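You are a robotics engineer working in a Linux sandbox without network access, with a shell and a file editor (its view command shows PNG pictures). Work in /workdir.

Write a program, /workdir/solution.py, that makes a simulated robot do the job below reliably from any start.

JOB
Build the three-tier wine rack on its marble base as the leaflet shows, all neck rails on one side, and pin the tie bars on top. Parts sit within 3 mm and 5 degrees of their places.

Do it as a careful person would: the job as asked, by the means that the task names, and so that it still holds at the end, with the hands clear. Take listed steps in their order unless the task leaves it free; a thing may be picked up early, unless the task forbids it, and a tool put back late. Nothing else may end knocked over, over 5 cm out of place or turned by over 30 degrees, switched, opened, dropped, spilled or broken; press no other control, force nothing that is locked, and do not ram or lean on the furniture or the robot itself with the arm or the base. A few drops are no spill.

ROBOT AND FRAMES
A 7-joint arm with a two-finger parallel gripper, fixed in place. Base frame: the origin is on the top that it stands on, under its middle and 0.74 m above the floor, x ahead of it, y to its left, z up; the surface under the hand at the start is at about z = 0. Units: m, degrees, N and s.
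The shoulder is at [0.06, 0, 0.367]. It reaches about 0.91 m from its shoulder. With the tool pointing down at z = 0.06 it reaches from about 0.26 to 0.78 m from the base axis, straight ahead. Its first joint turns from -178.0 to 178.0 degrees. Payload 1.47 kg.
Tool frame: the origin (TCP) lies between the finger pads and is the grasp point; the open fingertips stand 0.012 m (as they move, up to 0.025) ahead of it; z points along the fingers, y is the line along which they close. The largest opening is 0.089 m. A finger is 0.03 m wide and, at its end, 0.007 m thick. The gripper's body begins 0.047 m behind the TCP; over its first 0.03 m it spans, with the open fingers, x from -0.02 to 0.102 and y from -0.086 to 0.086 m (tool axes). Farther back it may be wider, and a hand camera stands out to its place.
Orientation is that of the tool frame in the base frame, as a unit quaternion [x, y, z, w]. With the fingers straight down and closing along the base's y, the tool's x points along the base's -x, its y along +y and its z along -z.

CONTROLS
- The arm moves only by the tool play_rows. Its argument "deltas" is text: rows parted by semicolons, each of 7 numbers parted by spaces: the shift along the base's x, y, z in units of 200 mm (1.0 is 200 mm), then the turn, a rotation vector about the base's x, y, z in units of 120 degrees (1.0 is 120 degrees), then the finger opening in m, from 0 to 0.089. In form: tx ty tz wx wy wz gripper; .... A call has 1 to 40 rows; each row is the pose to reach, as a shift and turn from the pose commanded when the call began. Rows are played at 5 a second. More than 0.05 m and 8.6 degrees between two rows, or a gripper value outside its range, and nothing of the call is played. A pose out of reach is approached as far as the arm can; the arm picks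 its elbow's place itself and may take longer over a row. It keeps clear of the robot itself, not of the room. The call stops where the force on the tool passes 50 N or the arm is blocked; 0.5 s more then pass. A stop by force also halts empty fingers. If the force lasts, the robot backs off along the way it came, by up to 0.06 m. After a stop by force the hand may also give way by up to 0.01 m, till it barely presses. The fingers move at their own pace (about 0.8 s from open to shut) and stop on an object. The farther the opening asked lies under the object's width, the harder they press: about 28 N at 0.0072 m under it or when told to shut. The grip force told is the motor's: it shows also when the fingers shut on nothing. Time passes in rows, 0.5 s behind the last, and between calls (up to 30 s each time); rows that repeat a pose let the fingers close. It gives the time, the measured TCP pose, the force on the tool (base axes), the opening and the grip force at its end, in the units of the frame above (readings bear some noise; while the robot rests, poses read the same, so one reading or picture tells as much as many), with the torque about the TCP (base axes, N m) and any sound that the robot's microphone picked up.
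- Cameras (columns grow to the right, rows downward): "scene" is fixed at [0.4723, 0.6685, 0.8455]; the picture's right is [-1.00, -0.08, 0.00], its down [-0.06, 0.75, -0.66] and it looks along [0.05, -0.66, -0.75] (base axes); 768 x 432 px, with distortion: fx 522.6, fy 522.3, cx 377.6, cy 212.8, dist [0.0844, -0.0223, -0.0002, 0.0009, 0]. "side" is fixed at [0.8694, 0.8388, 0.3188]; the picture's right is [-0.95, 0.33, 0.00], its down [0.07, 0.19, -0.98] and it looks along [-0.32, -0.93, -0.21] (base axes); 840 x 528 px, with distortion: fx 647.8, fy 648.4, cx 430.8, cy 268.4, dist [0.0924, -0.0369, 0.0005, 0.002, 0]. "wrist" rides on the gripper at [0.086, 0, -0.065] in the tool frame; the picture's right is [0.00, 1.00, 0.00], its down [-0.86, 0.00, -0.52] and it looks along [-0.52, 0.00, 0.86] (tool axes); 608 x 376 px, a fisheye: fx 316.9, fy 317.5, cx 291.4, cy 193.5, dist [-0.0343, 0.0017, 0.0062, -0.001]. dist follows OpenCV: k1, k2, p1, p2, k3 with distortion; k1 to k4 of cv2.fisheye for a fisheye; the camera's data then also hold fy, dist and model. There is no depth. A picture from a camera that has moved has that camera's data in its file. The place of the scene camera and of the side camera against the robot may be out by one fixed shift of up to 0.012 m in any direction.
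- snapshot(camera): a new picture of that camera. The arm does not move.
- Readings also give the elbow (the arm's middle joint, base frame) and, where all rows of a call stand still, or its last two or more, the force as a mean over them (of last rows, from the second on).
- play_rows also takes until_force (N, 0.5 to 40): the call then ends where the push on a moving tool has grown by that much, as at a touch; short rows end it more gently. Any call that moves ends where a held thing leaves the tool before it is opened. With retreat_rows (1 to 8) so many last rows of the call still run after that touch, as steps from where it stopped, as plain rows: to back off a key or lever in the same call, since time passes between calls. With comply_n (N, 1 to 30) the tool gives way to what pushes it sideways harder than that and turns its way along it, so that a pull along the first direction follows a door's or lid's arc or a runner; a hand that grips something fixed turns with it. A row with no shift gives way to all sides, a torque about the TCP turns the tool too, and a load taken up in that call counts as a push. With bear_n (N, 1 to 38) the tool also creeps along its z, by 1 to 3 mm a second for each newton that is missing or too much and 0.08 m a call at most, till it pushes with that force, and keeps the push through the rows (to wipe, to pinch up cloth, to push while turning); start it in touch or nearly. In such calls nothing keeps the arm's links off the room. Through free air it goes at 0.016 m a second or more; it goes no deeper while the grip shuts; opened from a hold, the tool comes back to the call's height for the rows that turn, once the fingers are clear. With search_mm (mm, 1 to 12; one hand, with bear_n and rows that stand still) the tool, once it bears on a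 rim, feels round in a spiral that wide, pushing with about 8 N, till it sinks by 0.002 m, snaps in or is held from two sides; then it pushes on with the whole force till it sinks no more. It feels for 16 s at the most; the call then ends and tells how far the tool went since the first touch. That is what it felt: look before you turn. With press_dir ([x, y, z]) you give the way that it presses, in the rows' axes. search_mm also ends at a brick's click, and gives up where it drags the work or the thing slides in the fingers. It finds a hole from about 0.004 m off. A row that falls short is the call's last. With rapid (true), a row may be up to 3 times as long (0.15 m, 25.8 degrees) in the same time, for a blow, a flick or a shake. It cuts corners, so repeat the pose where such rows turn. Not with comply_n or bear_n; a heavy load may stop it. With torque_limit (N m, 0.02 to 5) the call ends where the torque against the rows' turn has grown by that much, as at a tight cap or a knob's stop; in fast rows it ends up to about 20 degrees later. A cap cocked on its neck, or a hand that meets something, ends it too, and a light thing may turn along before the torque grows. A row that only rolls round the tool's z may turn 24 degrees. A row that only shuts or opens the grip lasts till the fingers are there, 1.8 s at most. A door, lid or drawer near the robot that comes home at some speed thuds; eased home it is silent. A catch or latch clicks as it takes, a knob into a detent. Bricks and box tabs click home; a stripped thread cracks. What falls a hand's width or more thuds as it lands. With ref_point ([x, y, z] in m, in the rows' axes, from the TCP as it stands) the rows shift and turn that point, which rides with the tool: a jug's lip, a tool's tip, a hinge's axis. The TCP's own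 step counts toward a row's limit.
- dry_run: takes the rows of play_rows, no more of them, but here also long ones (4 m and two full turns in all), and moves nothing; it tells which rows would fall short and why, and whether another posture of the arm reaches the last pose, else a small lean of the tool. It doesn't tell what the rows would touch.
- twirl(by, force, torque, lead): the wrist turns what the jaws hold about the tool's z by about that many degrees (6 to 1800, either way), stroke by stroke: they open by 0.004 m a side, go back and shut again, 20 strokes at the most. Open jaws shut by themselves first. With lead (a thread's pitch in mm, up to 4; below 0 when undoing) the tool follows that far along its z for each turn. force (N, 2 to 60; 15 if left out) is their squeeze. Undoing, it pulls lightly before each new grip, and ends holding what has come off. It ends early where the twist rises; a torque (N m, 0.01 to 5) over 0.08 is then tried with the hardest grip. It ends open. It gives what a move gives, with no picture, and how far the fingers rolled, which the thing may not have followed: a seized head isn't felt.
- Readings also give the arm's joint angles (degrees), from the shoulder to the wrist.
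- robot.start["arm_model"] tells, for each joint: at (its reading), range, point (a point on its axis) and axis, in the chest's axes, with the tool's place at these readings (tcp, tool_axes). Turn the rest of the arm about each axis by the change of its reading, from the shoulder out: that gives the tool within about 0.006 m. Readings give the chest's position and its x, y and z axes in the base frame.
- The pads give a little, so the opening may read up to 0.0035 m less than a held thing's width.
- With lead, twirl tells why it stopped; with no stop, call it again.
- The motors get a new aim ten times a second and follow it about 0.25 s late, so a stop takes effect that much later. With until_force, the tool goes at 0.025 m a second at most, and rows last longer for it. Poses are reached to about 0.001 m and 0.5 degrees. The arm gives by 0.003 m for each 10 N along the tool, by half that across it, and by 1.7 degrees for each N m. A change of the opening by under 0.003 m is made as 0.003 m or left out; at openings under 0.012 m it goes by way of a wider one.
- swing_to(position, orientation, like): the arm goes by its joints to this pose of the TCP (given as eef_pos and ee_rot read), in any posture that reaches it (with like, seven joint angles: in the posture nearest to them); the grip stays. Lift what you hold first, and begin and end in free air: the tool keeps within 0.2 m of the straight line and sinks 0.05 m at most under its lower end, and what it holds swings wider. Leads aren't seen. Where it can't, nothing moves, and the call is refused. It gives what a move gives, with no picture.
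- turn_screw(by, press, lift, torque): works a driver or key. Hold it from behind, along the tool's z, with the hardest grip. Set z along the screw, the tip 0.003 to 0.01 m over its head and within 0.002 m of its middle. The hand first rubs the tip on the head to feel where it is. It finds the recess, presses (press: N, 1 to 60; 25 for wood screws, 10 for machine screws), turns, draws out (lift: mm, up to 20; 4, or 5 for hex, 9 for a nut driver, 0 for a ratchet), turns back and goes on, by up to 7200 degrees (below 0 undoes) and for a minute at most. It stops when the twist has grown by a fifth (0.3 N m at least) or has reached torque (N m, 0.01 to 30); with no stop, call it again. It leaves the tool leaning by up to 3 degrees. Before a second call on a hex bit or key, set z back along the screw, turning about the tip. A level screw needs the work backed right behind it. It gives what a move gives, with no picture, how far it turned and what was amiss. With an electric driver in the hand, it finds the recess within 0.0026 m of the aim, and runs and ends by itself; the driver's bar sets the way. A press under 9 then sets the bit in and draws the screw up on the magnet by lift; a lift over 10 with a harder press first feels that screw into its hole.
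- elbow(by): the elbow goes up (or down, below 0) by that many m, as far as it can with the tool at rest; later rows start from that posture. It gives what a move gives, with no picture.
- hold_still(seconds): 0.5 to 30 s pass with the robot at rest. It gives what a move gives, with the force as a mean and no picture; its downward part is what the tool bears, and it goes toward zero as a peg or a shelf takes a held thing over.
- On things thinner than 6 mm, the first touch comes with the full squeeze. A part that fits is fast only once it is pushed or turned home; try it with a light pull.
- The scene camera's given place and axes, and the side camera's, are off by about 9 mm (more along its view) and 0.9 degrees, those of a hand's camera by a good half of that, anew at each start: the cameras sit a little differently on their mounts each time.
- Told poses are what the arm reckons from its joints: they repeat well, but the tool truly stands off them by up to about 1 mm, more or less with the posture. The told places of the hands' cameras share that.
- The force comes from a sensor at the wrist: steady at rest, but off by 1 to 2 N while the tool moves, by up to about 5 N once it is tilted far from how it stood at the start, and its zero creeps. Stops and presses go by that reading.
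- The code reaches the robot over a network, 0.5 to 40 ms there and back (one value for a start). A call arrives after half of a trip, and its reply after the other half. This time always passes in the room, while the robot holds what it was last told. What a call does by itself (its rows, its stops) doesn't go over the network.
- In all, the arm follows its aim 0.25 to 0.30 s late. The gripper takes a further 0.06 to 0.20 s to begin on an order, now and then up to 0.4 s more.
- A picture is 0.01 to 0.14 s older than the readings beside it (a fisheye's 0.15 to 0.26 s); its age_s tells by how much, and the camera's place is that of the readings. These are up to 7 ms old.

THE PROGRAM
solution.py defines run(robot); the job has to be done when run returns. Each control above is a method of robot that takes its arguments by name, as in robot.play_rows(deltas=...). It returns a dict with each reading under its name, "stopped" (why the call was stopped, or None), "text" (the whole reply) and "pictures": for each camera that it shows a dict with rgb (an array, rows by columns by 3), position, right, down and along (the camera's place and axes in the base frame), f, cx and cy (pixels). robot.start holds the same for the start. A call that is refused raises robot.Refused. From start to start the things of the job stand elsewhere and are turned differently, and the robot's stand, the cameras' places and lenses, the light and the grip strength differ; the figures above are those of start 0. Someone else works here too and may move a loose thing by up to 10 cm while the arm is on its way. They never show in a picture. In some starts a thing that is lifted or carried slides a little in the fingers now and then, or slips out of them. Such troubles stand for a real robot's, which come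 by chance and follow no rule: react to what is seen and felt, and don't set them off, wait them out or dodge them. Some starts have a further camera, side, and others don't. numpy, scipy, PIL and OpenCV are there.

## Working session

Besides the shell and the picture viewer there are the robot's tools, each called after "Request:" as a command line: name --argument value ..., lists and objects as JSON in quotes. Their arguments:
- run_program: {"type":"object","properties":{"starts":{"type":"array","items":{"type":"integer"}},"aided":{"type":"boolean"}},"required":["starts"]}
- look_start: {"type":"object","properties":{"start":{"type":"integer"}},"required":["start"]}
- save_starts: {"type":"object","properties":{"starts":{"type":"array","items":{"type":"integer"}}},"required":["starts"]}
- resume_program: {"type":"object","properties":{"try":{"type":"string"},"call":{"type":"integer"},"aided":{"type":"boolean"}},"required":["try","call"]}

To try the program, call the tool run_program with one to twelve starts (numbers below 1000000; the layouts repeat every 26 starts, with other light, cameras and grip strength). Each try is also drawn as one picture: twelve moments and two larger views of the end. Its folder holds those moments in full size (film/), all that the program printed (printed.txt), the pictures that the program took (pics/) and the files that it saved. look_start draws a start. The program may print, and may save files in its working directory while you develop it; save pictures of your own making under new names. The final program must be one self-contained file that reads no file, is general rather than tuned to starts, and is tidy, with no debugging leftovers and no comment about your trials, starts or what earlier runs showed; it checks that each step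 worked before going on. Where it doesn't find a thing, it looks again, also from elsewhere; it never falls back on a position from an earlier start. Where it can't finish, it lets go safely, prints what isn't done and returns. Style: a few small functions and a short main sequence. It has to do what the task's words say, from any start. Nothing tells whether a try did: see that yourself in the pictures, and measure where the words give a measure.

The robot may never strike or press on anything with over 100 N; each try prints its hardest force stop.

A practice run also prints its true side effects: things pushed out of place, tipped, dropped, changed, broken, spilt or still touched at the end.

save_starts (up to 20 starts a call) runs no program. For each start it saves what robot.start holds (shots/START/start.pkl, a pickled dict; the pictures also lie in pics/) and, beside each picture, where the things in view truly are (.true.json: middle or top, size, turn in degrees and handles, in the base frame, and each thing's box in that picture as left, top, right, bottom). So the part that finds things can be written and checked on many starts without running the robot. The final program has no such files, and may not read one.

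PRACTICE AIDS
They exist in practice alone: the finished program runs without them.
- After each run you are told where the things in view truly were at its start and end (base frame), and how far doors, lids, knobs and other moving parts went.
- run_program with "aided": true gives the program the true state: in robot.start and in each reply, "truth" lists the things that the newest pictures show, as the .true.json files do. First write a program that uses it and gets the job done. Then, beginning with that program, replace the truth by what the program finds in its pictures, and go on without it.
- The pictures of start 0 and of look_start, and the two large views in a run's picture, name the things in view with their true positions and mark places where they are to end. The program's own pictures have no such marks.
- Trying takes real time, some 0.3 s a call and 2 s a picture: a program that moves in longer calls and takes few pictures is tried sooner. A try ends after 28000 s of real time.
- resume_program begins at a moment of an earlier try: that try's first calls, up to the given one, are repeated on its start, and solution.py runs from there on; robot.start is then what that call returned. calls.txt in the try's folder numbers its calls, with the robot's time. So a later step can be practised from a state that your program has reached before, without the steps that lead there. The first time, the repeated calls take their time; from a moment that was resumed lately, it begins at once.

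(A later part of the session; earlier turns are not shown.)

```bash
cd /workdir && cat src/c_fit.py src/d_plan.py
```

```text
def edges(view, thing, reach):
    """For each outline point: its place, its normal and how many pixels out the pictured edge lies (nan if none)."""
    pixels, normals, points = outline(view, thing)
    if not len(pixels):
        return points, normals, np.zeros(0)
    steps, out = np.arange(-reach, reach + 0.1, 0.5), normals[:, None]
    line = pixels[:, None] + steps[:, None] * out
    inner, outer = sample(view.rgb, line - 0.75 * out), sample(view.rgb, line + 0.75 * out)
    gamma, mixes = CONTRASTS[thing.kind.colour]
    fall = np.inner(inner ** gamma - outer ** gamma, mixes).max(-1)
    fall /= gamma * (inner.mean((1, 2))[:, None] + 1) ** (gamma - 1)
    before, here, after = fall[:, :-2], fall[:, 1:-1], fall[:, 2:]
    plausible = (0.15 + view.likeness(thing.kind.colour, line - 2 * out)) * (1 - 0.5 * (steps / reach) ** 2)
    merit = here * (here > before) * (here >= after) * plausible[:, 1:-1]
    best = np.arange(len(merit)), merit.argmax(1)
    offsets = steps[best[1] + 1] + 0.25 * (after - before)[best] / np.maximum((2 * here - before - after)[best], 1e-6)
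    return points, normals, np.where(merit[best] > 4, offsets, np.nan)


def fit(views, groups, reaches=FROM_NEAR, freedom=ON_TABLE, mount_freedom=FIXED):
    """Moves each rigid group of things, and the camera's mount, until the outlines lie on the pictured edges."""
    moved = np.zeros(6 * len(groups) + 6)
    for reach in reaches:
        stiffness, pull = np.eye(len(moved)), -moved
        pivots = [np.mean([thing.middle for thing in group], 0) for group in groups]
        for view, (k, group) in product(views, enumerate(groups)):
            points, normals, offsets = map(np.concatenate, zip(*(edges(view, thing, reach) for thing in group)))
            points, normals, offsets = (a[np.isfinite(offsets)] for a in (points, normals, offsets))
            flow = (view.project(points[:, None] + 1e-5 * np.eye(3)) - view.project(points)[:, None]) / 1e-5
            slope = np.sum(flow * normals[:, None], -1)
            axes, eye = view.pose[:3, :3], view.pose[:3, 3]
            rows = np.c_[np.c_[slope, np.cross(points - pivots[k], slope)] @ freedom,
                         -np.c_[slope @ axes, np.cross(points - eye, slope) @ axes] @ mount_freedom]
            weighted = 0.04 * rows.T / (1 + (offsets / (0.3 * reach)) ** 2)
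            columns = np.r_[6 * k:6 * k + 6, -6:0]
            stiffness[np.ix_(columns, columns)] += weighted @ rows
            pull[columns] += weighted @ offsets
        step = np.linalg.solve(stiffness, pull)
        moved += step
        for group, pivot, own in zip(groups, pivots, step.reshape(-1, 6)):
            for thing in group:
                thing.pose = nudge(freedom @ own, pivot) @ thing.pose
        views[0].camera.mount = views[0].camera.mount @ nudge(mount_freedom @ step[-6:])


def match(views, thing, trust=0):
    """Share of the thing's outline that lies on pictured edges; it tends to the trust where little is in sight."""
    offsets = np.concatenate([edges(view, thing, 3)[2] for view in views])
    return (np.sum(np.abs(offsets) < 1.2) + 10 * trust) / (len(offsets) + 10)


def measure(views, group, freedom):
    """The motion that would take a rigid group of things to where the views show it."""
    believed = [thing.pose for thing in group]
    fit(views, [group], freedom=freedom)
    motion = group[0].pose @ inv(believed[0])
    for thing, pose in zip(group, believed):
        thing.pose = pose
    return motion


def locate(views, thing, freedom, reaches=FROM_NEAR, trust=0):
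    """The thing as the views show it, and how well that matches.

    Long edges look alike all along, so a level thing that matches poorly is also tried shifted lengthwise.
    """
    believed, axis, options = thing.pose, thing.long_axis, []
    for offset in (0, 5, -5, 10, -10, 15, -15, 20, -20):
        thing.pose = shift(offset * MM * axis) @ believed
        fit(views, [[thing]], reaches, freedom)
        options.append((match(views, thing) - 0.07 * bool(offset), replace(thing), match(views, thing, trust)))
        if options[0][0] > 0.85 or abs(axis[2]) > 0.5:
            break
    thing.pose = believed
    return max(options, key=lambda option: option[0])[1:]


def is_in_place(views, thing, trust=1):
    seen, score = locate(views, thing, SLIGHTLY / 2, trust=trust)
    return score > 0.42 and length(seen.middle - thing.middle) < 0.004


def is_gone(view, thing):
    """Whether the view shows bare table where the thing ought to be."""
    half = UP * thing.kind.size / 2
    pixels = view.project(apply(thing.pose, half + (thing.figure - half) * (1 - 0.012 / thing.kind.size)))
    seen = view.in_sight(pixels)
    return np.sum(view.likeness('table', pixels)[seen] > 0.5) > 0.22 * seen.sum() + 0.04 * seen.size


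def overhead(views, colour, centre, half, z, cell):
    """A level grid and its likeness to the material, with most weight on the views that see a cell squarely."""
    axis = np.arange(-half, half, cell)
    grid = np.stack(np.meshgrid(centre[0] + axis, centre[1] + axis, z), -1)[:, :, 0]
    total, weights = 0, 0.003
    for view in views:
        pixels, eye = view.project(grid), view.pose[:3, 3]
        weight = sample(view.sight_down_to(z - 0.004), pixels) * ((eye[2] - z) / length(grid - eye)) ** 6
        total, weights = total + weight * view.likeness(colour, pixels), weights + weight
    return grid, total / weights


def sightings(views, kind, posture, centre, half, count, cell=0.003):
    """The likeliest places of a kind of thing, found by sweeping its plan over the table."""
    shape = apply(posture, Thing(kind, posture).figure)
    grid, evidence = overhead(views, kind.colour, centre, half, shape[..., 2].max() - 0.008 * kind.is_round, cell)
    radius = length(shape[..., :2]).max()
    middle = int(radius / cell) + 4
    best, best_yaw = np.zeros((2, *evidence.shape))
    for yaw in np.arange(0, 180 if posture[2, 2] > 0.8 else 360, np.degrees(2 * cell / radius)):
        plan = paint(np.zeros((2 * middle + 1,) * 2, np.uint8), apply(turn(2, yaw), shape)[..., :2] / cell + middle)
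        ring = grow(plan, 2) - plan
        score = cv2.filter2D(evidence, -1, plan / plan.sum() - ring / ring.sum())
        best_yaw[score > best] = yaw
        best = np.maximum(best, score)
    peaks = np.argwhere((best == cv2.dilate(best, np.ones((9, 9)))) & (best > 0.2))
    peaks = sorted(map(tuple, peaks), key=lambda peak: -best[peak])[:count]
    return [Thing(kind, shift(grid[peak] * FLAT) @ turn(2, best_yaw[peak]) @ posture) for peak in peaks]


# ---------------------------------------------------------------- reach and clearance

SHOULDER = np.array([0.06, 0.0, 0.367])
UPPER_ARM, FOREARM, HAND, WRIST_OFFSET = 0.298, 0.351, 0.247, 0.076
FOREARM_KINK = 13
FINGERTIP, WIDE_OPEN = 0.025, 0.089
DOWN = turn(0, 180)
NO_LOAD = np.zeros((0, 3))
PLATE = Thing(Kind('mounting plate', 'black', block(434, 350, 36)), shift([-0.08, 0.0425, 0.066]))
PEDESTAL = Thing(Kind('pedestal', 'black', lathe((135, 0), (135, 15)), is_round=True), np.eye(4))


def polar(pose):
    """A tool pose as seen from the first joint: bearing, radius, height, twist and the two parts of the tilt."""
    offset = pose[:3, 3] - SHOULDER
    axes = (turn(2, -heading(offset)) @ pose)[:3, :3]
    tilt = np.array([axes[1, 2], -axes[0, 2], 0])
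    tilt *= np.arctan2(length(tilt), -axes[2, 2]) / (length(tilt) + 1e-12)
    twist = heading([axes[0, 0] - axes[1, 1], axes[1, 0] + axes[0, 1]])
    return np.array([heading(offset), length(offset[:2]), pose[2, 3], twist, *tilt[:2]])


def from_polar(bearing, radius, z, twist, tilt_x=0.0, tilt_y=0.0):
    place = nudge(np.array([radius, 0, z, tilt_x, tilt_y, 0]))
    return shift(SHOULDER * FLAT) @ turn(2, bearing) @ place @ turn(2, twist) @ DOWN


def sweep(start, end, step=0.04):
    """Poses round the first joint from one polar pose to another, close enough together to be rows."""
    change = np.abs(end - start)
    way = np.hypot(np.radians(change[0]) * max(start[1], end[1]), length(change[1:3]))
    tilting = np.degrees(length(change[4:])) + change[3] * max(length(start[4:]), length(end[4:]))
    rotation = np.hypot(np.sum((end - start)[[0, 3]]), tilting) + 0.2 * tilting
    return [from_polar(*q) for q in np.linspace(start, end, int(max(way / step, rotation / 7.8) + 1.999))[1:]]


def route(poses, step=0.04):
    """Rows through these poses."""
    return [row for a, b in zip(poses, poses[1:]) for row in sweep(polar(a), polar(b), step)]


def wrist(pose):
    flange = pose[:3, 3] - HAND * pose[:3, 2]
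    inward = pose[:3, :2] @ ((SHOULDER - flange) @ pose[:3, :2])
    return flange + WRIST_OFFSET * inward / length(inward)


def forearm(pose):
    """The wrist's centre, the direction from there to the raised elbow, and how slack the wrist is.

    With the tool in line with the forearm the slack is 1, and the wrist may swing round to any side of the hand.
    """
    centre = wrist(pose)
    span, outward = length(centre - SHOULDER), turn(2, heading(centre - SHOULDER))[:3, 0]
    cosine = (FOREARM ** 2 + span ** 2 - UPPER_ARM ** 2) / (2 * FOREARM * span)
    slope = np.arccos(min(cosine, 1)) + np.arcsin((SHOULDER - centre)[2] / span)
    bend = heading([pose[:3, 2] @ outward, -pose[2, 2]]) - np.degrees(slope) - FOREARM_KINK
    return centre, UP * np.sin(slope) - outward * np.cos(slope), max(1 - bend / 20, 0)


def strain(pose):
    """A cost for how awkward a pose is for the arm; infinite where it is out of reach."""
    if pose[2, 2] > -0.62:
        return np.inf
    (centre, _, slack), (bearing, _, _, twist, _, _) = forearm(pose), polar(pose)
    span = length(centre - SHOULDER)
    if not (0.148 < span < 0.641 and slack < 2.1 and abs(twist) < 140 and -150 < bearing < 125):
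        return np.inf
    return 15 * max(span - 0.61, 0) + 5 * max(0.21 - span, 0) + 0.2 * (twist / 90) ** 2 + 0.3 * slack


def at_ease(pose, farthest=1.0):
    """The pose drawn in or out until the arm can swing round there, with the wrist no farther out than this."""
    outward = turn(2, polar(pose)[0])[:3, 0]
    for _ in range(4):
        arm = wrist(pose) - SHOULDER
        change = min(np.clip(arm @ outward, 0.25, farthest) - arm @ outward, 0.62 - length(arm))
        pose = shift(change * outward) @ pose
    return pose


@cache
def hand_balls(opening):
    """The hand as balls (x, y, z, radius) in the tool frame."""
    pads = [(x * MM, y, z, max(-z - 0.015, 0) / 12)
            for finger in fingers(opening) for _, y, z in finger[:, :2].reshape(-1, 3) for x in (-15, -7, 0, 7, 15)]
    camera = product((45, 68, 90), (-30, 0, 30), (-62, -90), (19,))
    body = product((0,), (-18, 0, 18), (-92, -125), (43,))
    neck = product((0,), (0,), (-160, -200, -240), (50,))
    return np.r_[pads, MM * np.array([*camera, *body, *neck])]


def arm_balls(pose, opening):
    """Hand and forearm as balls in the base frame, with the elbow up."""
    (centre, to_elbow, slack), hand = forearm(pose), hand_balls(round(opening, 3))
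    link = [(*centre + far * to_elbow, 0.075 + min(slack, 1) * (0.2 - far) / 4) for far in (0, 0.06, 0.12, 0.2)]
    return np.r_[np.c_[apply(pose, hand[:, :3]), hand[:, 3]], link]


def largest_patch(mask):
    """The map with only its largest solid patch left."""
    labels = cv2.connectedComponents(cv2.morphologyEx(np.uint8(mask), cv2.MORPH_OPEN, np.ones((3, 3))))[1]
    if not labels.any():
        raise Setback('the table and its leaflet are not in sight')
    return labels == np.bincount(labels[labels > 0]).argmax()


def find_leaflet(views, places, backward):
    """The leaflet that covers these places on the table and leans back roughly toward this heading."""
    frames = [turn(2, backward - 90 + angle) for angle in range(-15, 16)]
    frame = max(frames, key=lambda turned: np.min((places - places.mean(0)) @ turned[:3, 1]))
    x, y, _ = apply(inv(frame), places).T
    middle = x.min() + LEAFLET.size[0] / 2 if x.mean() > 0 else x.max() - LEAFLET.size[0] / 2
    leaflet = Thing(LEAFLET, frame @ shift([middle, y.min(), 0.0055]) @ turn(0, 62) @ shift([0, LEAFLET.size[1] / 2, 0]))
    fit(views, [[leaflet]], (12, 8, 5, 3, 2))
    return leaflet


class Room:
    """The leaflet, the wall behind it, and maps of the distances to the table's edge and to what is not bare table."""
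    HALF, CELL = 1.3, 0.005

    def __init__(self, views, base):
        grid, table = overhead(views, 'table', np.zeros(2), self.HALF, 0, self.CELL)
        pale = overhead(views, 'pale', np.zeros(2), self.HALF, 0, self.CELL)[1]
        bare = largest_patch((table > 0.45) & (length(grid - PLATE.middle) > 0.3))
        corners = cv2.boxPoints(cv2.minAreaRect(cv2.findNonZero(np.uint8(bare))))
        top = cv2.fillConvexPoly(np.zeros(bare.shape, np.uint8), np.int32(corners), 1) > 0
        paper = largest_patch((pale > 0.3) & (table < 0.04) & ~self.footprint([base]) & (grow(~top, 4) == 0))
        across = min(corners[1] - corners[0], corners[2] - corners[1], key=length)
        across *= np.sign(across @ (grid[paper].mean(0) - grid[top].mean(0))[:2])
        self.leaflet = find_leaflet(views, grid[paper], heading(across))
        self.edge, self.clutter = self.distances(~top), self.distances(table < 0.2)
        depth = np.max(grid[top][:, :2] @ across) / length(across)
        self.wall = Thing(WALL, turn(2, heading(across)) @ shift([depth + 0.01 + WALL.size[0] / 2, 0, 0]))
        self.sill = Thing(SILL, shift(0.347 * UP) @ self.wall.pose)
        self.failed_grasps = []

    def footprint(self, things):
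        canvas = np.zeros((round(2 * self.HALF / self.CELL),) * 2, np.uint8)
        for thing in things:
            paint(canvas, (apply(thing.pose, thing.kind.rings)[..., :2] + self.HALF) / self.CELL)
        return grow(canvas, 5) > 0

    def account_for(self, things):
        """Takes known things off the map of clutter, as they will not stay there."""
        self.clutter = self.distances((self.clutter < 0) & ~self.footprint(things))

    def distances(self, mask):
        return (cv2.distanceTransform(np.uint8(~mask), cv2.DIST_L2, 5) - 0.5) * np.float32(self.CELL)

    def read(self, distances, places):
        return sample(distances, (places[..., :2] + self.HALF) / self.CELL)

    def is_over_table(self, place):
        return self.read(self.edge, place[None])[0] > 0


class Obstacles:
    """What the arm and its load have to stay clear of: the room, and things as boxes or cylinders."""

    def __init__(self, room, things):
        things = [PLATE, PEDESTAL, room.wall, room.sill, room.leaflet, *things]
        self.axes = np.concatenate([thing.pose[:3, :3] for thing in things], 1)
        self.middles = np.concatenate([thing.middle @ thing.pose[:3, :3] for thing in things])
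        self.radii = np.array([thing.kind.size[0] / 2 * thing.kind.is_round for thing in things])
        self.halves = np.concatenate([thing.kind.size / 2 * (UP if thing.kind.is_round else 1) for thing in things])

    def distances(self, points):
        """From each of the points (rows) to each of the things (columns)."""
        beyond = np.maximum(np.abs(points[:, :3] @ self.axes - self.middles) - self.halves, 0) ** 2
        return np.sqrt(np.maximum(np.sqrt(beyond[:, ::3] + beyond[:, 1::3]) - self.radii, 0) ** 2 + beyond[:, 2::3])

    def clearance(self, pose, opening, load=NO_LOAD):
        """How near the arm comes to anything, with the points of a load in the tool frame."""
        balls = np.r_[arm_balls(pose, opening), np.insert(apply(pose, load), 3, 0, axis=1)]
        return min(np.min(self.distances(balls).T - balls[:, 3]), 1.6 * np.min(balls[:, 2] - balls[:, 3]))


def transit(start, end, obstacles, opening, load):
    """Rows of the lowest way from one pose to another that keeps well clear of the obstacles."""
    def gap(pose):
        return min(obstacles.clearance(pose, opening, load), 0.025)

    def climb(pose, height):
        steps = [shift(share * max(height - pose[2, 3], 0) * UP) @ pose for share in (1, 0.75, 0.5, 0.25)]
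        return next((step for step in steps if strain(step) < np.inf and gap(step) >= gap(pose)), pose), steps[0]

    best_cost, best = np.inf, None
    for height in np.arange(min(start[2, 3], end[2, 3]), 0.55, 0.025):
        (up, over), (down, across) = climb(start, height), climb(end, height)
        for farthest in (0.62, 0.42, 0.28) if height < best_cost else ():
            corners = [start, up, at_ease(over, farthest), at_ease(across, farthest), down, end]
            gaps = np.array([gap(row) for row in [start] + route(corners, 0.02)])
            cost = height + np.sum(0.002 + 5 * (0.025 - gaps))
            if cost < best_cost and gaps.min() > min(0.003, gaps[0], gaps[-1]) - 0.0015:
                best_cost, best = cost, corners
    if best is None:
        raise Setback('there is no clear way')
    return route(best)


# ---------------------------------------------------------------- grasps

LIFT, HOVER, RELEASE = 0.1, 0.045, 0.012
PITCHES = (0, -10, 10, -20, 20, -30, 30, -45, 45)
STEEP_PITCHES = (-65, 65, -85, 85, -110, 110, -135, 135)
ASIDES = [far * turn(2, angle)[:3, 0] for far in (0.04, 0.08) for angle in range(-120, 121, 40)]
STROKES = [0.06 * turn(2, angle)[:3, 0] for angle in range(0, 360, 15)]
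SWERVES = [[]] + [[0.022 * UP, 0.035 * UP + aside] for aside in ASIDES] + [[0.012 * UP + aside] for aside in ASIDES]


@dataclass
class Plan:
    cost: float
    grip: np.ndarray  # the tool in the thing's frame
    opening: float
    swerve: list  # the corners of the hand's way in and out, from the grasp
    goal: np.ndarray = None


def width(kind, grip):
    """How wide a part is between the jaws."""
    return kind.size[2 if abs(grip[2, 1]) > 0.7 else 1]


def rolled(kind, degrees):
    """A part turned about the x axis through its middle."""
    return shift(UP * kind.size / 2) @ turn(0, degrees) @ shift(-UP * kind.size / 2)


@cache
def spins(kind):
    """The turns that leave a kind of part looking the same."""
    turns = [turn(2, angle) for angle in range(0, 360, 15 if kind.is_round else 180)]
    return turns + [spin @ rolled(kind, 180) for spin in turns if kind in (POST, BAR)]


@cache
def grips(kind):
    """Ways to hold a kind of part as (cost, distance from its middle, tool in the part's frame), cheapest first."""
    if kind.is_round:
        spots = [(0, z, 0) for z in {POST: (57, 66), PIN: (37, 33)}[kind]]
        holds = product(PITCHES + STEEP_PITCHES, (0, -8, 8), (3, 5, 9, 17))
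    else:
        x, _, z = kind.face[-1 if kind is BAR else ...].reshape(-1, 3).T / MM
        fars = [far for far in (0, 10, 20, 35, 50, 66, 85, 100, 110, 118) if far < x.max() + 1]
        spots = [(place, z[np.abs(x - place) < 16].mean() - (7 if kind is BAR else 10), 0)
                 for far in fars for place in {far, -far}]
        spots += [(place, z.max() / 2, roll) for far in fars[::3] for place in {far, -far} for roll in (90, 180, 270)
                  if z[np.abs(x - place) < 12].max() > z.max() - 1]
        holds = product(PITCHES, [0], (-1.5, 2, 5, 9, 17))
    ways = [(0.015 * (abs(pitch) + abs(x) + roll + 2 * abs(side)) + 3 / (depth + 4), abs(x) * MM,
             rolled(kind, roll) @ shift([x * MM, 0, z * MM]) @ DOWN @ turn(1, pitch)
             @ shift([side * MM, 0, depth * MM - FINGERTIP]))
            for (x, z, roll), (pitch, side, depth) in product(spots, holds)]
    return sorted(ways, key=lambda way: way[0])


def crowding(clearance):
    return np.inf if clearance < 0.0018 else 250 * max(0.007 - clearance, 0)


def way_out(thing, pose, swerve):
    """The hand's corner poses from a grasp up into free air."""
    offsets = [np.zeros(3), *swerve]
    offsets.append(offsets[-1] * FLAT + max(LIFT, thing.points[:, 2].max() + 0.05 - pose[2, 3]) * UP)
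    return [shift(offset) @ pose for offset in offsets]


def is_passable(way, opening, load, others, everything):
    """Whether the open hand gets in this way and the load out; going straight up, it may graze what it touches now."""
    gaps = others.distances(apply(way[0], load)).min(0)
    for step in route(way, 0.025):
        upward = length((step - way[0])[:2, 3]) < MM
        limits = np.where(gaps > 0.004, 0.003, gaps - upward)
        if (strain(step) == np.inf or everything.clearance(step, opening) < 0.0015
                or np.any(others.distances(apply(step, load)).min(0) <= limits)):
            return False
    return True


def can_rise(pose, opening, load, obstacles, margin=0.008):
    """Whether the hand can climb with its load to above the rack, straight up or drawing in."""
    top = shift(max(0.36 - pose[2, 3], 0) * UP) @ pose
    return any(all(strain(step) < np.inf and obstacles.clearance(step, opening, load) > margin
                   for step in route([pose, end], 0.025)) for end in (top, at_ease(top, 0.42)))


def best_pick(thing, grip, others, everything, failed=()):
    """The best plan to take a thing with this grip or a like one, or None; it shuns hand poses that have failed."""
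    options = []
    for like in (spin @ grip for spin in spins(thing.kind)):
        pose = thing.pose @ like
        if abs(pose[2, 1]) < 0.7 and (cost := strain(pose)) < np.inf:
            cost += 2 * abs(pose[2, 1]) + sum(all(np.less(apart(pose, tried), (0.012, 18))) for tried in failed)
            options += [(cost + crowding(everything.clearance(pose, opening)), like, opening)
                        for opening in width(thing.kind, grip) + np.array([0.015, 0.01, 0.006])]
    for cost, like, opening in sorted((o for o in options if o[0] < np.inf), key=lambda o: o[0])[:6]:
        load = apply(inv(like), thing.kind.rings.reshape(-1, 3))
        for swerve in SWERVES:
            way = way_out(thing, thing.pose @ like, swerve)
            if is_passable(way, opening, load, others, everything) and can_rise(way[-1], opening, load, others):
                return Plan(cost + 5 * length((way[-1] - way[0])[:2, 3]), like, opening, swerve)
    return None


def best_place(kind, goal, grip, others):
    """(cost, pose of the part) of the best way to set a part down at a goal with this grip."""
    options = []
    for spin in spins(kind):
        poses = [shift(height * UP) @ goal @ spin @ grip for height in (0, HOVER)]
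        cost = max(map(strain, poses))
        if cost < np.inf:
            room = min(others.clearance(pose, width(kind, grip) + spare) for pose in poses for spare in (0, RELEASE))
            options.append((cost + crowding(room) / 8, goal @ spin))
    for cost, pose in sorted(options, key=lambda option: option[0]):
        if cost < np.inf and can_rise(shift(HOVER * UP) @ pose @ grip, width(kind, grip), NO_LOAD, others, 0.003):
            return cost, pose
    return np.inf, None


def plan_move(room, thing, goals, others, off_centre=1.0, bound=np.inf):
    """The cheapest plan that takes a thing to one of the goals, the earlier the better, or None."""
    around, everything, best = Obstacles(room, others), Obstacles(room, [*others, thing]), None
    for cost, distance, grip in grips(thing.kind) if goals else ():
        plan = distance <= off_centre and cost < bound and best_pick(thing, grip, around, everything, room.failed_grasps)
        for rank, goal in enumerate(goals if plan else ()):
            total = cost + plan.cost + 0.05 * rank
            if total < bound and (total := total + best_place(thing.kind, goal, grip, around)[0]) < bound:
                best, bound = replace(plan, cost=total, goal=goal), total
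    return best


def fingertip_poses(spot):
    """Poses of the shut hand with its lowest corner on a spot, from upright to leaning far over."""
    for lean, toward, twist in product((0, 0.26, 0.52, 0.78), range(0, 360, 30), sorted(range(-125, 126, 25), key=abs)):
        if lean or not toward:
            pose = from_polar(*polar(shift(spot))[:3], twist, *lean * turn(2, toward)[:2, 0])
            tips = apply(pose, np.concatenate(fingers(0))).reshape(-1, 3)
            yield shift(spot - tips[tips[:, 2] < tips[:, 2].min() + MM].mean(0)) @ pose


def plan_drag(room, thing, others):
    """Both ends of a stroke that draws a thing toward the open, with the fingertips behind it or else on top; or None."""
    around, everything, points = Obstacles(room, others), Obstacles(room, [*others, thing]), thing.points
    top = points[points[:, 2] > points[:, 2].max() - 0.003].mean(0)

    def gaps(stroke):
        return np.minimum(around.distances(points + stroke + 0.004 * UP).min(1), 0.12)

    def openness(stroke):
        return gaps(stroke).mean() + gaps(stroke + 0.12 * UP).mean() - abs(polar(shift(top + stroke))[1] - 0.48) / 2

    for stroke in sorted(STROKES, key=openness, reverse=True):
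        if openness(stroke) > openness(0) and all(gaps(stroke / k).min() > min(gaps(0).min(), 0.004) - MM for k in (1, 2, 4)):
            back = -stroke / length(stroke)
            behind = top * FLAT + (np.max((points - top) @ back) + 0.02) * back + (points[:, 2].min() + 0.004) * UP
            for spot, obstacles in ((behind, everything), (top + 0.006 * back, around)):
                for start in fingertip_poses(spot):
                    end = shift(stroke) @ start
                    way = [shift(HOVER * UP) @ start, start, end, shift(HOVER * UP) @ end]
                    if strain(start) < np.inf and obstacles.clearance(start, 0) > 0.003 and all(
                            strain(step) < np.inf and around.clearance(step, 0) > 0.003 for step in route(way, 0.02)):
                        if all(can_rise(pose, 0, NO_LOAD, around) for pose in way[::3]):
                            return start, end
    return None
```

```bash
cd /workdir && cat src/e_scene.py src/f_arm.py
```

```text
# ---------------------------------------------------------------- what is where

NEEDED = {HOLDER: 1, NECK: 3, BELLY: 3, BAR: 2, POST: 8, PIN: 4}
GOOD_MATCH = {BASE: 0.55, HOLDER: 0.6, NECK: 0.72, BELLY: 0.72, BAR: 0.6, POST: 0.5, PIN: 0.45}
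MOUNT_FREEDOM = np.diag([0.01, 0.01, 0.01, 0.02, 0.02, 0.02])
ANYHOW = np.diag([0.02, 0.02, 0.01, 0.3, 0.3, 0.1])
WHOLE_TABLE = np.array([0.3, 0, 0]), 0.9
OFF_CENTRE, AWKWARD = 0.025, 1.8
STANDING = np.eye(4)


def leaflet_order():
    """The parts in the order of building, each with its pose on the base."""
    corners, parts = list(product((-102, 102), (55, -55))), []
    for z in (20, 122, 224):
        parts += [(NECK, 0, 55, z), (BELLY, 0, -55, z)] + [(POST, x, y, z + 25) for x, y in corners if z < 224]
    parts += [(BAR, x, 0, 264) for x in (-102, 102)] + [(PIN, x, y, 248.5) for x, y in corners]
    return [(kind, shift(MM * np.array(place)) @ turn(2, 90 * (kind is BAR))) for kind, *place in parts]


def resting(kind, turned):
    """The pose of a part turned like this, resting on the table with its middle over the origin."""
    thing = Thing(kind, turned)
    return shift(-thing.middle * FLAT - thing.points[:, 2].min() * UP) @ turned


def fallen_postures(kind):
    """The ways in which a part may lie, the steadiest first."""
    turns = {HOLDER: [], POST: [turn(1, 90)], PIN: [turn(1, 78), DOWN], BAR: [turn(0, 90)]}
    return [resting(kind, turned) for turned in turns.get(kind, [turn(0, roll) for roll in (90, 180, 45, 135)])]


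class Scene:
    """The base, the parts of the finished rack, those of them that are built, and the things that stand loose."""

    def __init__(self, views):
        found = sightings(views, BASE, STANDING, *WHOLE_TABLE, 1, 0.006)
        if not found:
            raise Setback('the marble base is not in sight')
        self.base, self.built, self.loose = found[0], [], []
        self.rack = [Thing(kind, slot) for kind, slot in leaflet_order()]
        views[0].camera.crowd = lambda thing: [PLATE, *self.others(thing)]
        self.calibrate(views, FROM_AFAR)
        self.room = Room(views, self.base)

    def calibrate(self, views, reaches):
        """Fits the camera's mount together with all known things."""
        fit(views, [[thing] for thing in self.others()], reaches, mount_freedom=MOUNT_FREEDOM)
        self.set_base(self.base.pose)
        for view in views:
            view.mask()

    def set_base(self, pose):
        self.base.pose = pose
        for part, (_, slot) in zip(self.rack, leaflet_order()):
            part.pose = pose @ slot

    def others(self, thing=None):
        return [other for other in (self.base, *self.built, *self.loose) if other is not thing]

    def spare(self, kind):
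        return [thing for thing in self.loose if thing.kind is kind]

    def missing(self, kind):
        return NEEDED[kind] > sum(thing.kind is kind for thing in self.others())

    def near(self, thing, distance):
        """The loose parts that come this near to a thing."""
        tree = cKDTree(thing.points)
        return [other for other in self.loose if other.kind is not HOLDER and tree.query(other.points)[0].min() < distance]

    def to_build(self):
        return [part for part in self.rack if part not in self.built]

    def free_sockets(self):
        places = [holder.pose @ shift(socket) for holder in self.spare(HOLDER) for socket in SOCKETS]
        return [place for place in places if all(apart(place, thing.pose)[0] > 0.02 for thing in self.loose)]

    def is_vacant(self, thing):
        """Whether no known thing takes up the same space."""
        core = (thing.points + 3 * thing.middle) / 4
        return not any((np.abs(apply(inv(other.pose), core) - UP * other.kind.size / 2) < other.kind.size / 2)
                       .all(1).mean() > 0.5 for other in self.others())

    def take_stock(self, views, centre, half):
        """Forgets what these views contradict and searches them for whatever is not accounted for."""
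        if any(is_gone(view, self.base) for view in views):
            self.follow_base(views)
        for thing in self.loose[:]:
            fit(views, [[thing]], (3, 2), ON_TABLE / 10)
            if match(views, thing, trust=1) < 0.8 * GOOD_MATCH[thing.kind]:
                self.loose.remove(thing)
        self.check_rack(views)
        for fallen, kind in product((False, True), NEEDED):
            if self.missing(kind):
                self.adopt(views, self.guesses(views, kind, fallen, centre, half), fallen)

    def follow_base(self, views):
        """Finds the base where it has been moved to, with all that stands on it."""
        for found in sightings(views, BASE, STANDING, self.base.middle, 0.3, 1, 0.004):
            self.set_base(min((found.pose @ spin for spin in spins(BASE)), key=lambda pose: apart(pose, self.base.pose)[1]))
            fit(views, [[self.base, *self.built]], FROM_AFAR)
            self.set_base(self.base.pose)

    def check_rack(self, views):
        """Brings the list of built parts into line with what the views show."""
        for part in self.built[::-1]:
            if not is_in_place(views, part, trust=3):
                self.built.remove(part)
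                self.adopt(views, [locate(views, part, SLIGHTLY, FROM_AFAR)[0]], fallen=False)
        for part in self.to_build()[:4]:
            if self.missing(part.kind) and is_in_place(views, part, trust=-1):
                self.built.append(part)

    def guesses(self, views, kind, fallen, centre, half):
        """Where things of this kind may stand or lie: in sockets, on the table, the holder, the base or the top tier."""
        guesses = [Thing(kind, place) for place in self.free_sockets() if kind.is_round and not fallen]
        top_rail = [part for part in self.built if part.kind is NECK][-1:]
        floors = [(slab, slab.points[:, 2].max()) for slab in (self.base, *self.spare(HOLDER))]
        floors += [(self.base, part.points[:, 2].max()) for part in top_rail]
        for posture in fallen_postures(kind) if fallen else [STANDING] * (kind is not POST):
            found = [thing for thing in sightings(views, kind, posture, centre, half, 40)
                     if self.room.is_over_table(thing.middle) and not any(s.is_under(thing.middle) for s, _ in floors)]
            guesses += islice(filter(self.is_vacant, found), 8)
            for slab, z in floors * (kind is not HOLDER):
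                found = sightings(views, kind, shift(z * UP) @ posture, slab.middle, 0.28, 40)
                guesses += [thing for thing in found if slab.is_under(thing.middle) and self.is_vacant(thing)][:4]
        return guesses

    def adopt(self, views, guesses, fallen):
        """Fits the guesses to the views and keeps the convincing ones, best first; fallen ones may also be propped up."""
        rated = []
        for thing in guesses:
            fit(views, [[thing]])
            rated.append((match(views, thing), thing))
            if fallen:
                propped = Thing(thing.kind, thing.pose)
                fit(views, [[propped]], (8, 5, 3, 2, 2), ANYHOW)
                rated.append((match(views, propped) - 0.08 - (propped.points[:, 2].min() < -0.004), propped))
        for score, thing in sorted(rated, key=lambda pair: -pair[0]):
            twin = {NECK: BELLY, BELLY: NECK}.get(thing.kind)
            if score > (0.5 if fallen else GOOD_MATCH[thing.kind]) and self.missing(thing.kind) and self.is_vacant(thing):
                if not twin or score > match(views, Thing(twin, thing.pose)) - 0.08 * fallen:
                    self.loose.append(locate(views, thing, ON_TABLE)[0])

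    def cost_later(self, thing, bound=AWKWARD):
        """How awkward, up to a bound, the thing would be to build in as the last of its kind."""
        last = max(k for k, part in enumerate(self.rack) if part.kind is thing.kind)
        left = [other for other in self.loose if other.kind in (HOLDER, *(part.kind for part in self.rack[last + 1:]))]
        others = [self.base, *self.rack[:last], *left]
        plan = plan_move(self.room, thing, [self.rack[last].pose], others, OFF_CENTRE, bound)
        return plan.cost if plan else bound

    def parking_places(self, kind, posture):
        """Places with room all round to set a part down in this posture, the best first."""
        room, shape, rated = self.room, Thing(kind, posture).points[::5], []
        obstacles = Obstacles(room, self.others() + self.rack)
        for bearing, radius, yaw in product(range(-126, 109, 6), np.arange(0.33, 0.64, 0.05), range(0, 360, 45)):
            place = from_polar(bearing, radius, 0, yaw) @ DOWN
            points = apply(place, shape) * FLAT
            gap = min(room.read(room.clutter, points).min(), room.read(room.edge, points).min() / 3)
            if gap > 0.015:
                gap = min(gap, obstacles.distances(points).min(), obstacles.distances(points + 0.15 * UP).min() / 3, 0.05)
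                rated += [(apart(place, self.base.pose)[0] + abs(radius - 0.5) - 30 * gap, place)] * int(gap > 0.015)
        return [place @ posture for _, place in sorted(rated, key=lambda pair: pair[0])[:120:3]]

    def standing_places(self, kind):
        sockets = self.free_sockets() * kind.is_round
        return sockets if kind is POST else sockets[::2] + self.parking_places(kind, STANDING)

    def can_lift(self, thing):
        around, everything = Obstacles(self.room, self.others(thing)), Obstacles(self.room, self.others())
        return any(best_pick(thing, grip, around, everything) for _, _, grip in grips(thing.kind))

    def plan_parking(self, thing):
        """A plan that brings a thing nearer to standing upright in the open, or None.

        What cannot be righted at once goes by way of other places: a rail on its side has to stand on its end first.
        """
        kind, others = thing.kind, self.others(thing)

        def plan(start, ends):
            return plan_move(self.room, Thing(kind, start), ends, others)

        if not self.can_lift(thing):
            return None
        handy = (place for place in self.standing_places(kind) if self.cost_later(Thing(kind, place)) < AWKWARD)
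        goals = list(islice(handy, 8))
        for posture in [resting(kind, turn(1, 90))] * (not kind.is_round) + fallen_postures(kind)[:2]:
            if (found := plan(thing.pose, goals)) or thing.upright:
                return found
            goals += list(islice((place for place in self.parking_places(kind, posture) if plan(place, goals)), 6))
        return plan(thing.pose, goals)

    def is_barred_by_rack(self, thing):
        without = copy(self)
        without.built = []
        return bool(self.built and (without.plan_parking(thing) or plan_drag(self.room, thing, without.others(thing))))


# ---------------------------------------------------------------- the arm

class Arm:
    """The robot, moved by tool poses. Its load is the thing in the jaws, and its grip the tool in that thing's frame."""

    def __init__(self, robot):
        self.robot, self.jaws, self.load, self.grip = robot, WIDE_OPEN, None, None
        self.note(robot.start)
        self.aim = self.pose
        self.camera = Camera(self.picture())

    def note(self, reading):
        self.pose = shift(reading['eef_pos'], Rotation.from_quat(reading['ee_rot']).as_matrix())
        self.opening, self.joints = reading['opening'], reading['joint angles']
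        if self.load:
            self.load.pose = self.pose @ inv(self.grip)

    def row(self, pose):
        turning = Rotation.from_matrix(pose[:3, :3] @ self.aim[:3, :3].T).as_rotvec(degrees=True)
        return ' '.join(f'{value:.5f}' for value in (*(pose - self.aim)[:3, 3] / 0.2, *turning / 120, self.jaws))

    def call(self, control, aim, **arguments):
        """Runs a control that is to end at this pose and checks the load; returns why it stopped short, if it did."""
        try:
            reading = control(**arguments)
        except self.robot.Refused as refusal:
            raise Cramped(f'a move was refused: {refusal}') from refusal
        self.note(reading)
        stop = reading['stopped'] or next((key for key in reading if key.startswith('out of reach')), '')
        self.aim = self.pose if stop else aim
        if self.load and ('left the tool' in stop or self.opening < width(self.load.kind, self.grip) - 0.006):
            dropped, self.load = self.load, None
            raise Lost(f'the {dropped.kind.name} slipped out of the fingers', dropped)
        return stop

    def play(self, poses, **guard):
        """Goes through the poses; returns whether it got to the last without the guard feeling a touch."""
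        for chunk in (poses[first:first + 22] for first in range(0, len(poses), 22)):
            stop = self.call(self.robot.play_rows, chunk[-1], deltas=';'.join(map(self.row, chunk)), **guard)
            if 'as much as was asked' in stop:
                return False
            if stop:
                raise (Cramped if stop.startswith('out of reach') else Setback)(stop)
        return True

    def move(self, *poses, step=0.015, **guard):
        """Goes straight through these corner poses and comes to rest."""
        return self.play(route([self.aim, *poses], step) + [poses[-1]] * 2, **guard)

    def set_jaws(self, opening):
        self.jaws = opening
        self.play([self.aim] * 3)

    def raise_elbow(self):
        if abs(self.joints[2]) > 25:
            self.note(self.robot.elbow(by=0.3))
            self.play([self.aim] * 2)

    @property
    def wrist_flipped(self):
        return abs(self.joints[4]) > 100 and self.joints[5] < -10

    def swing(self, pose):
        """Goes by the joints into the usual posture: the elbow up and the forearm not rolled."""
        self.call(self.robot.swing_to, pose, position=pose[:3, 3].tolist(),
                  orientation=Rotation.from_matrix(pose[:3, :3]).as_quat().tolist(),
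                  like=[float(polar(pose)[0]), -25, 0, 150, 0, 15, 0])

    def unwind(self, pose):
        """Goes to the pose from a wrist that may be turned by half a turn, the way that the last joint allows."""
        start = polar(self.aim)
        start[3] -= 360 * round((start[3] + self.joints[6]) / 360)
        self.play(sweep(start, polar(pose)))
        self.raise_elbow()

    def picture(self):
        return self.robot.snapshot(camera='wrist')['pictures']['wrist']

    def look(self):
        """A view from where the arm rests in free air, which is also where later rows count from."""
        self.aim = self.pose
        return View(self.camera, self.picture(), self.pose, self.opening)
```

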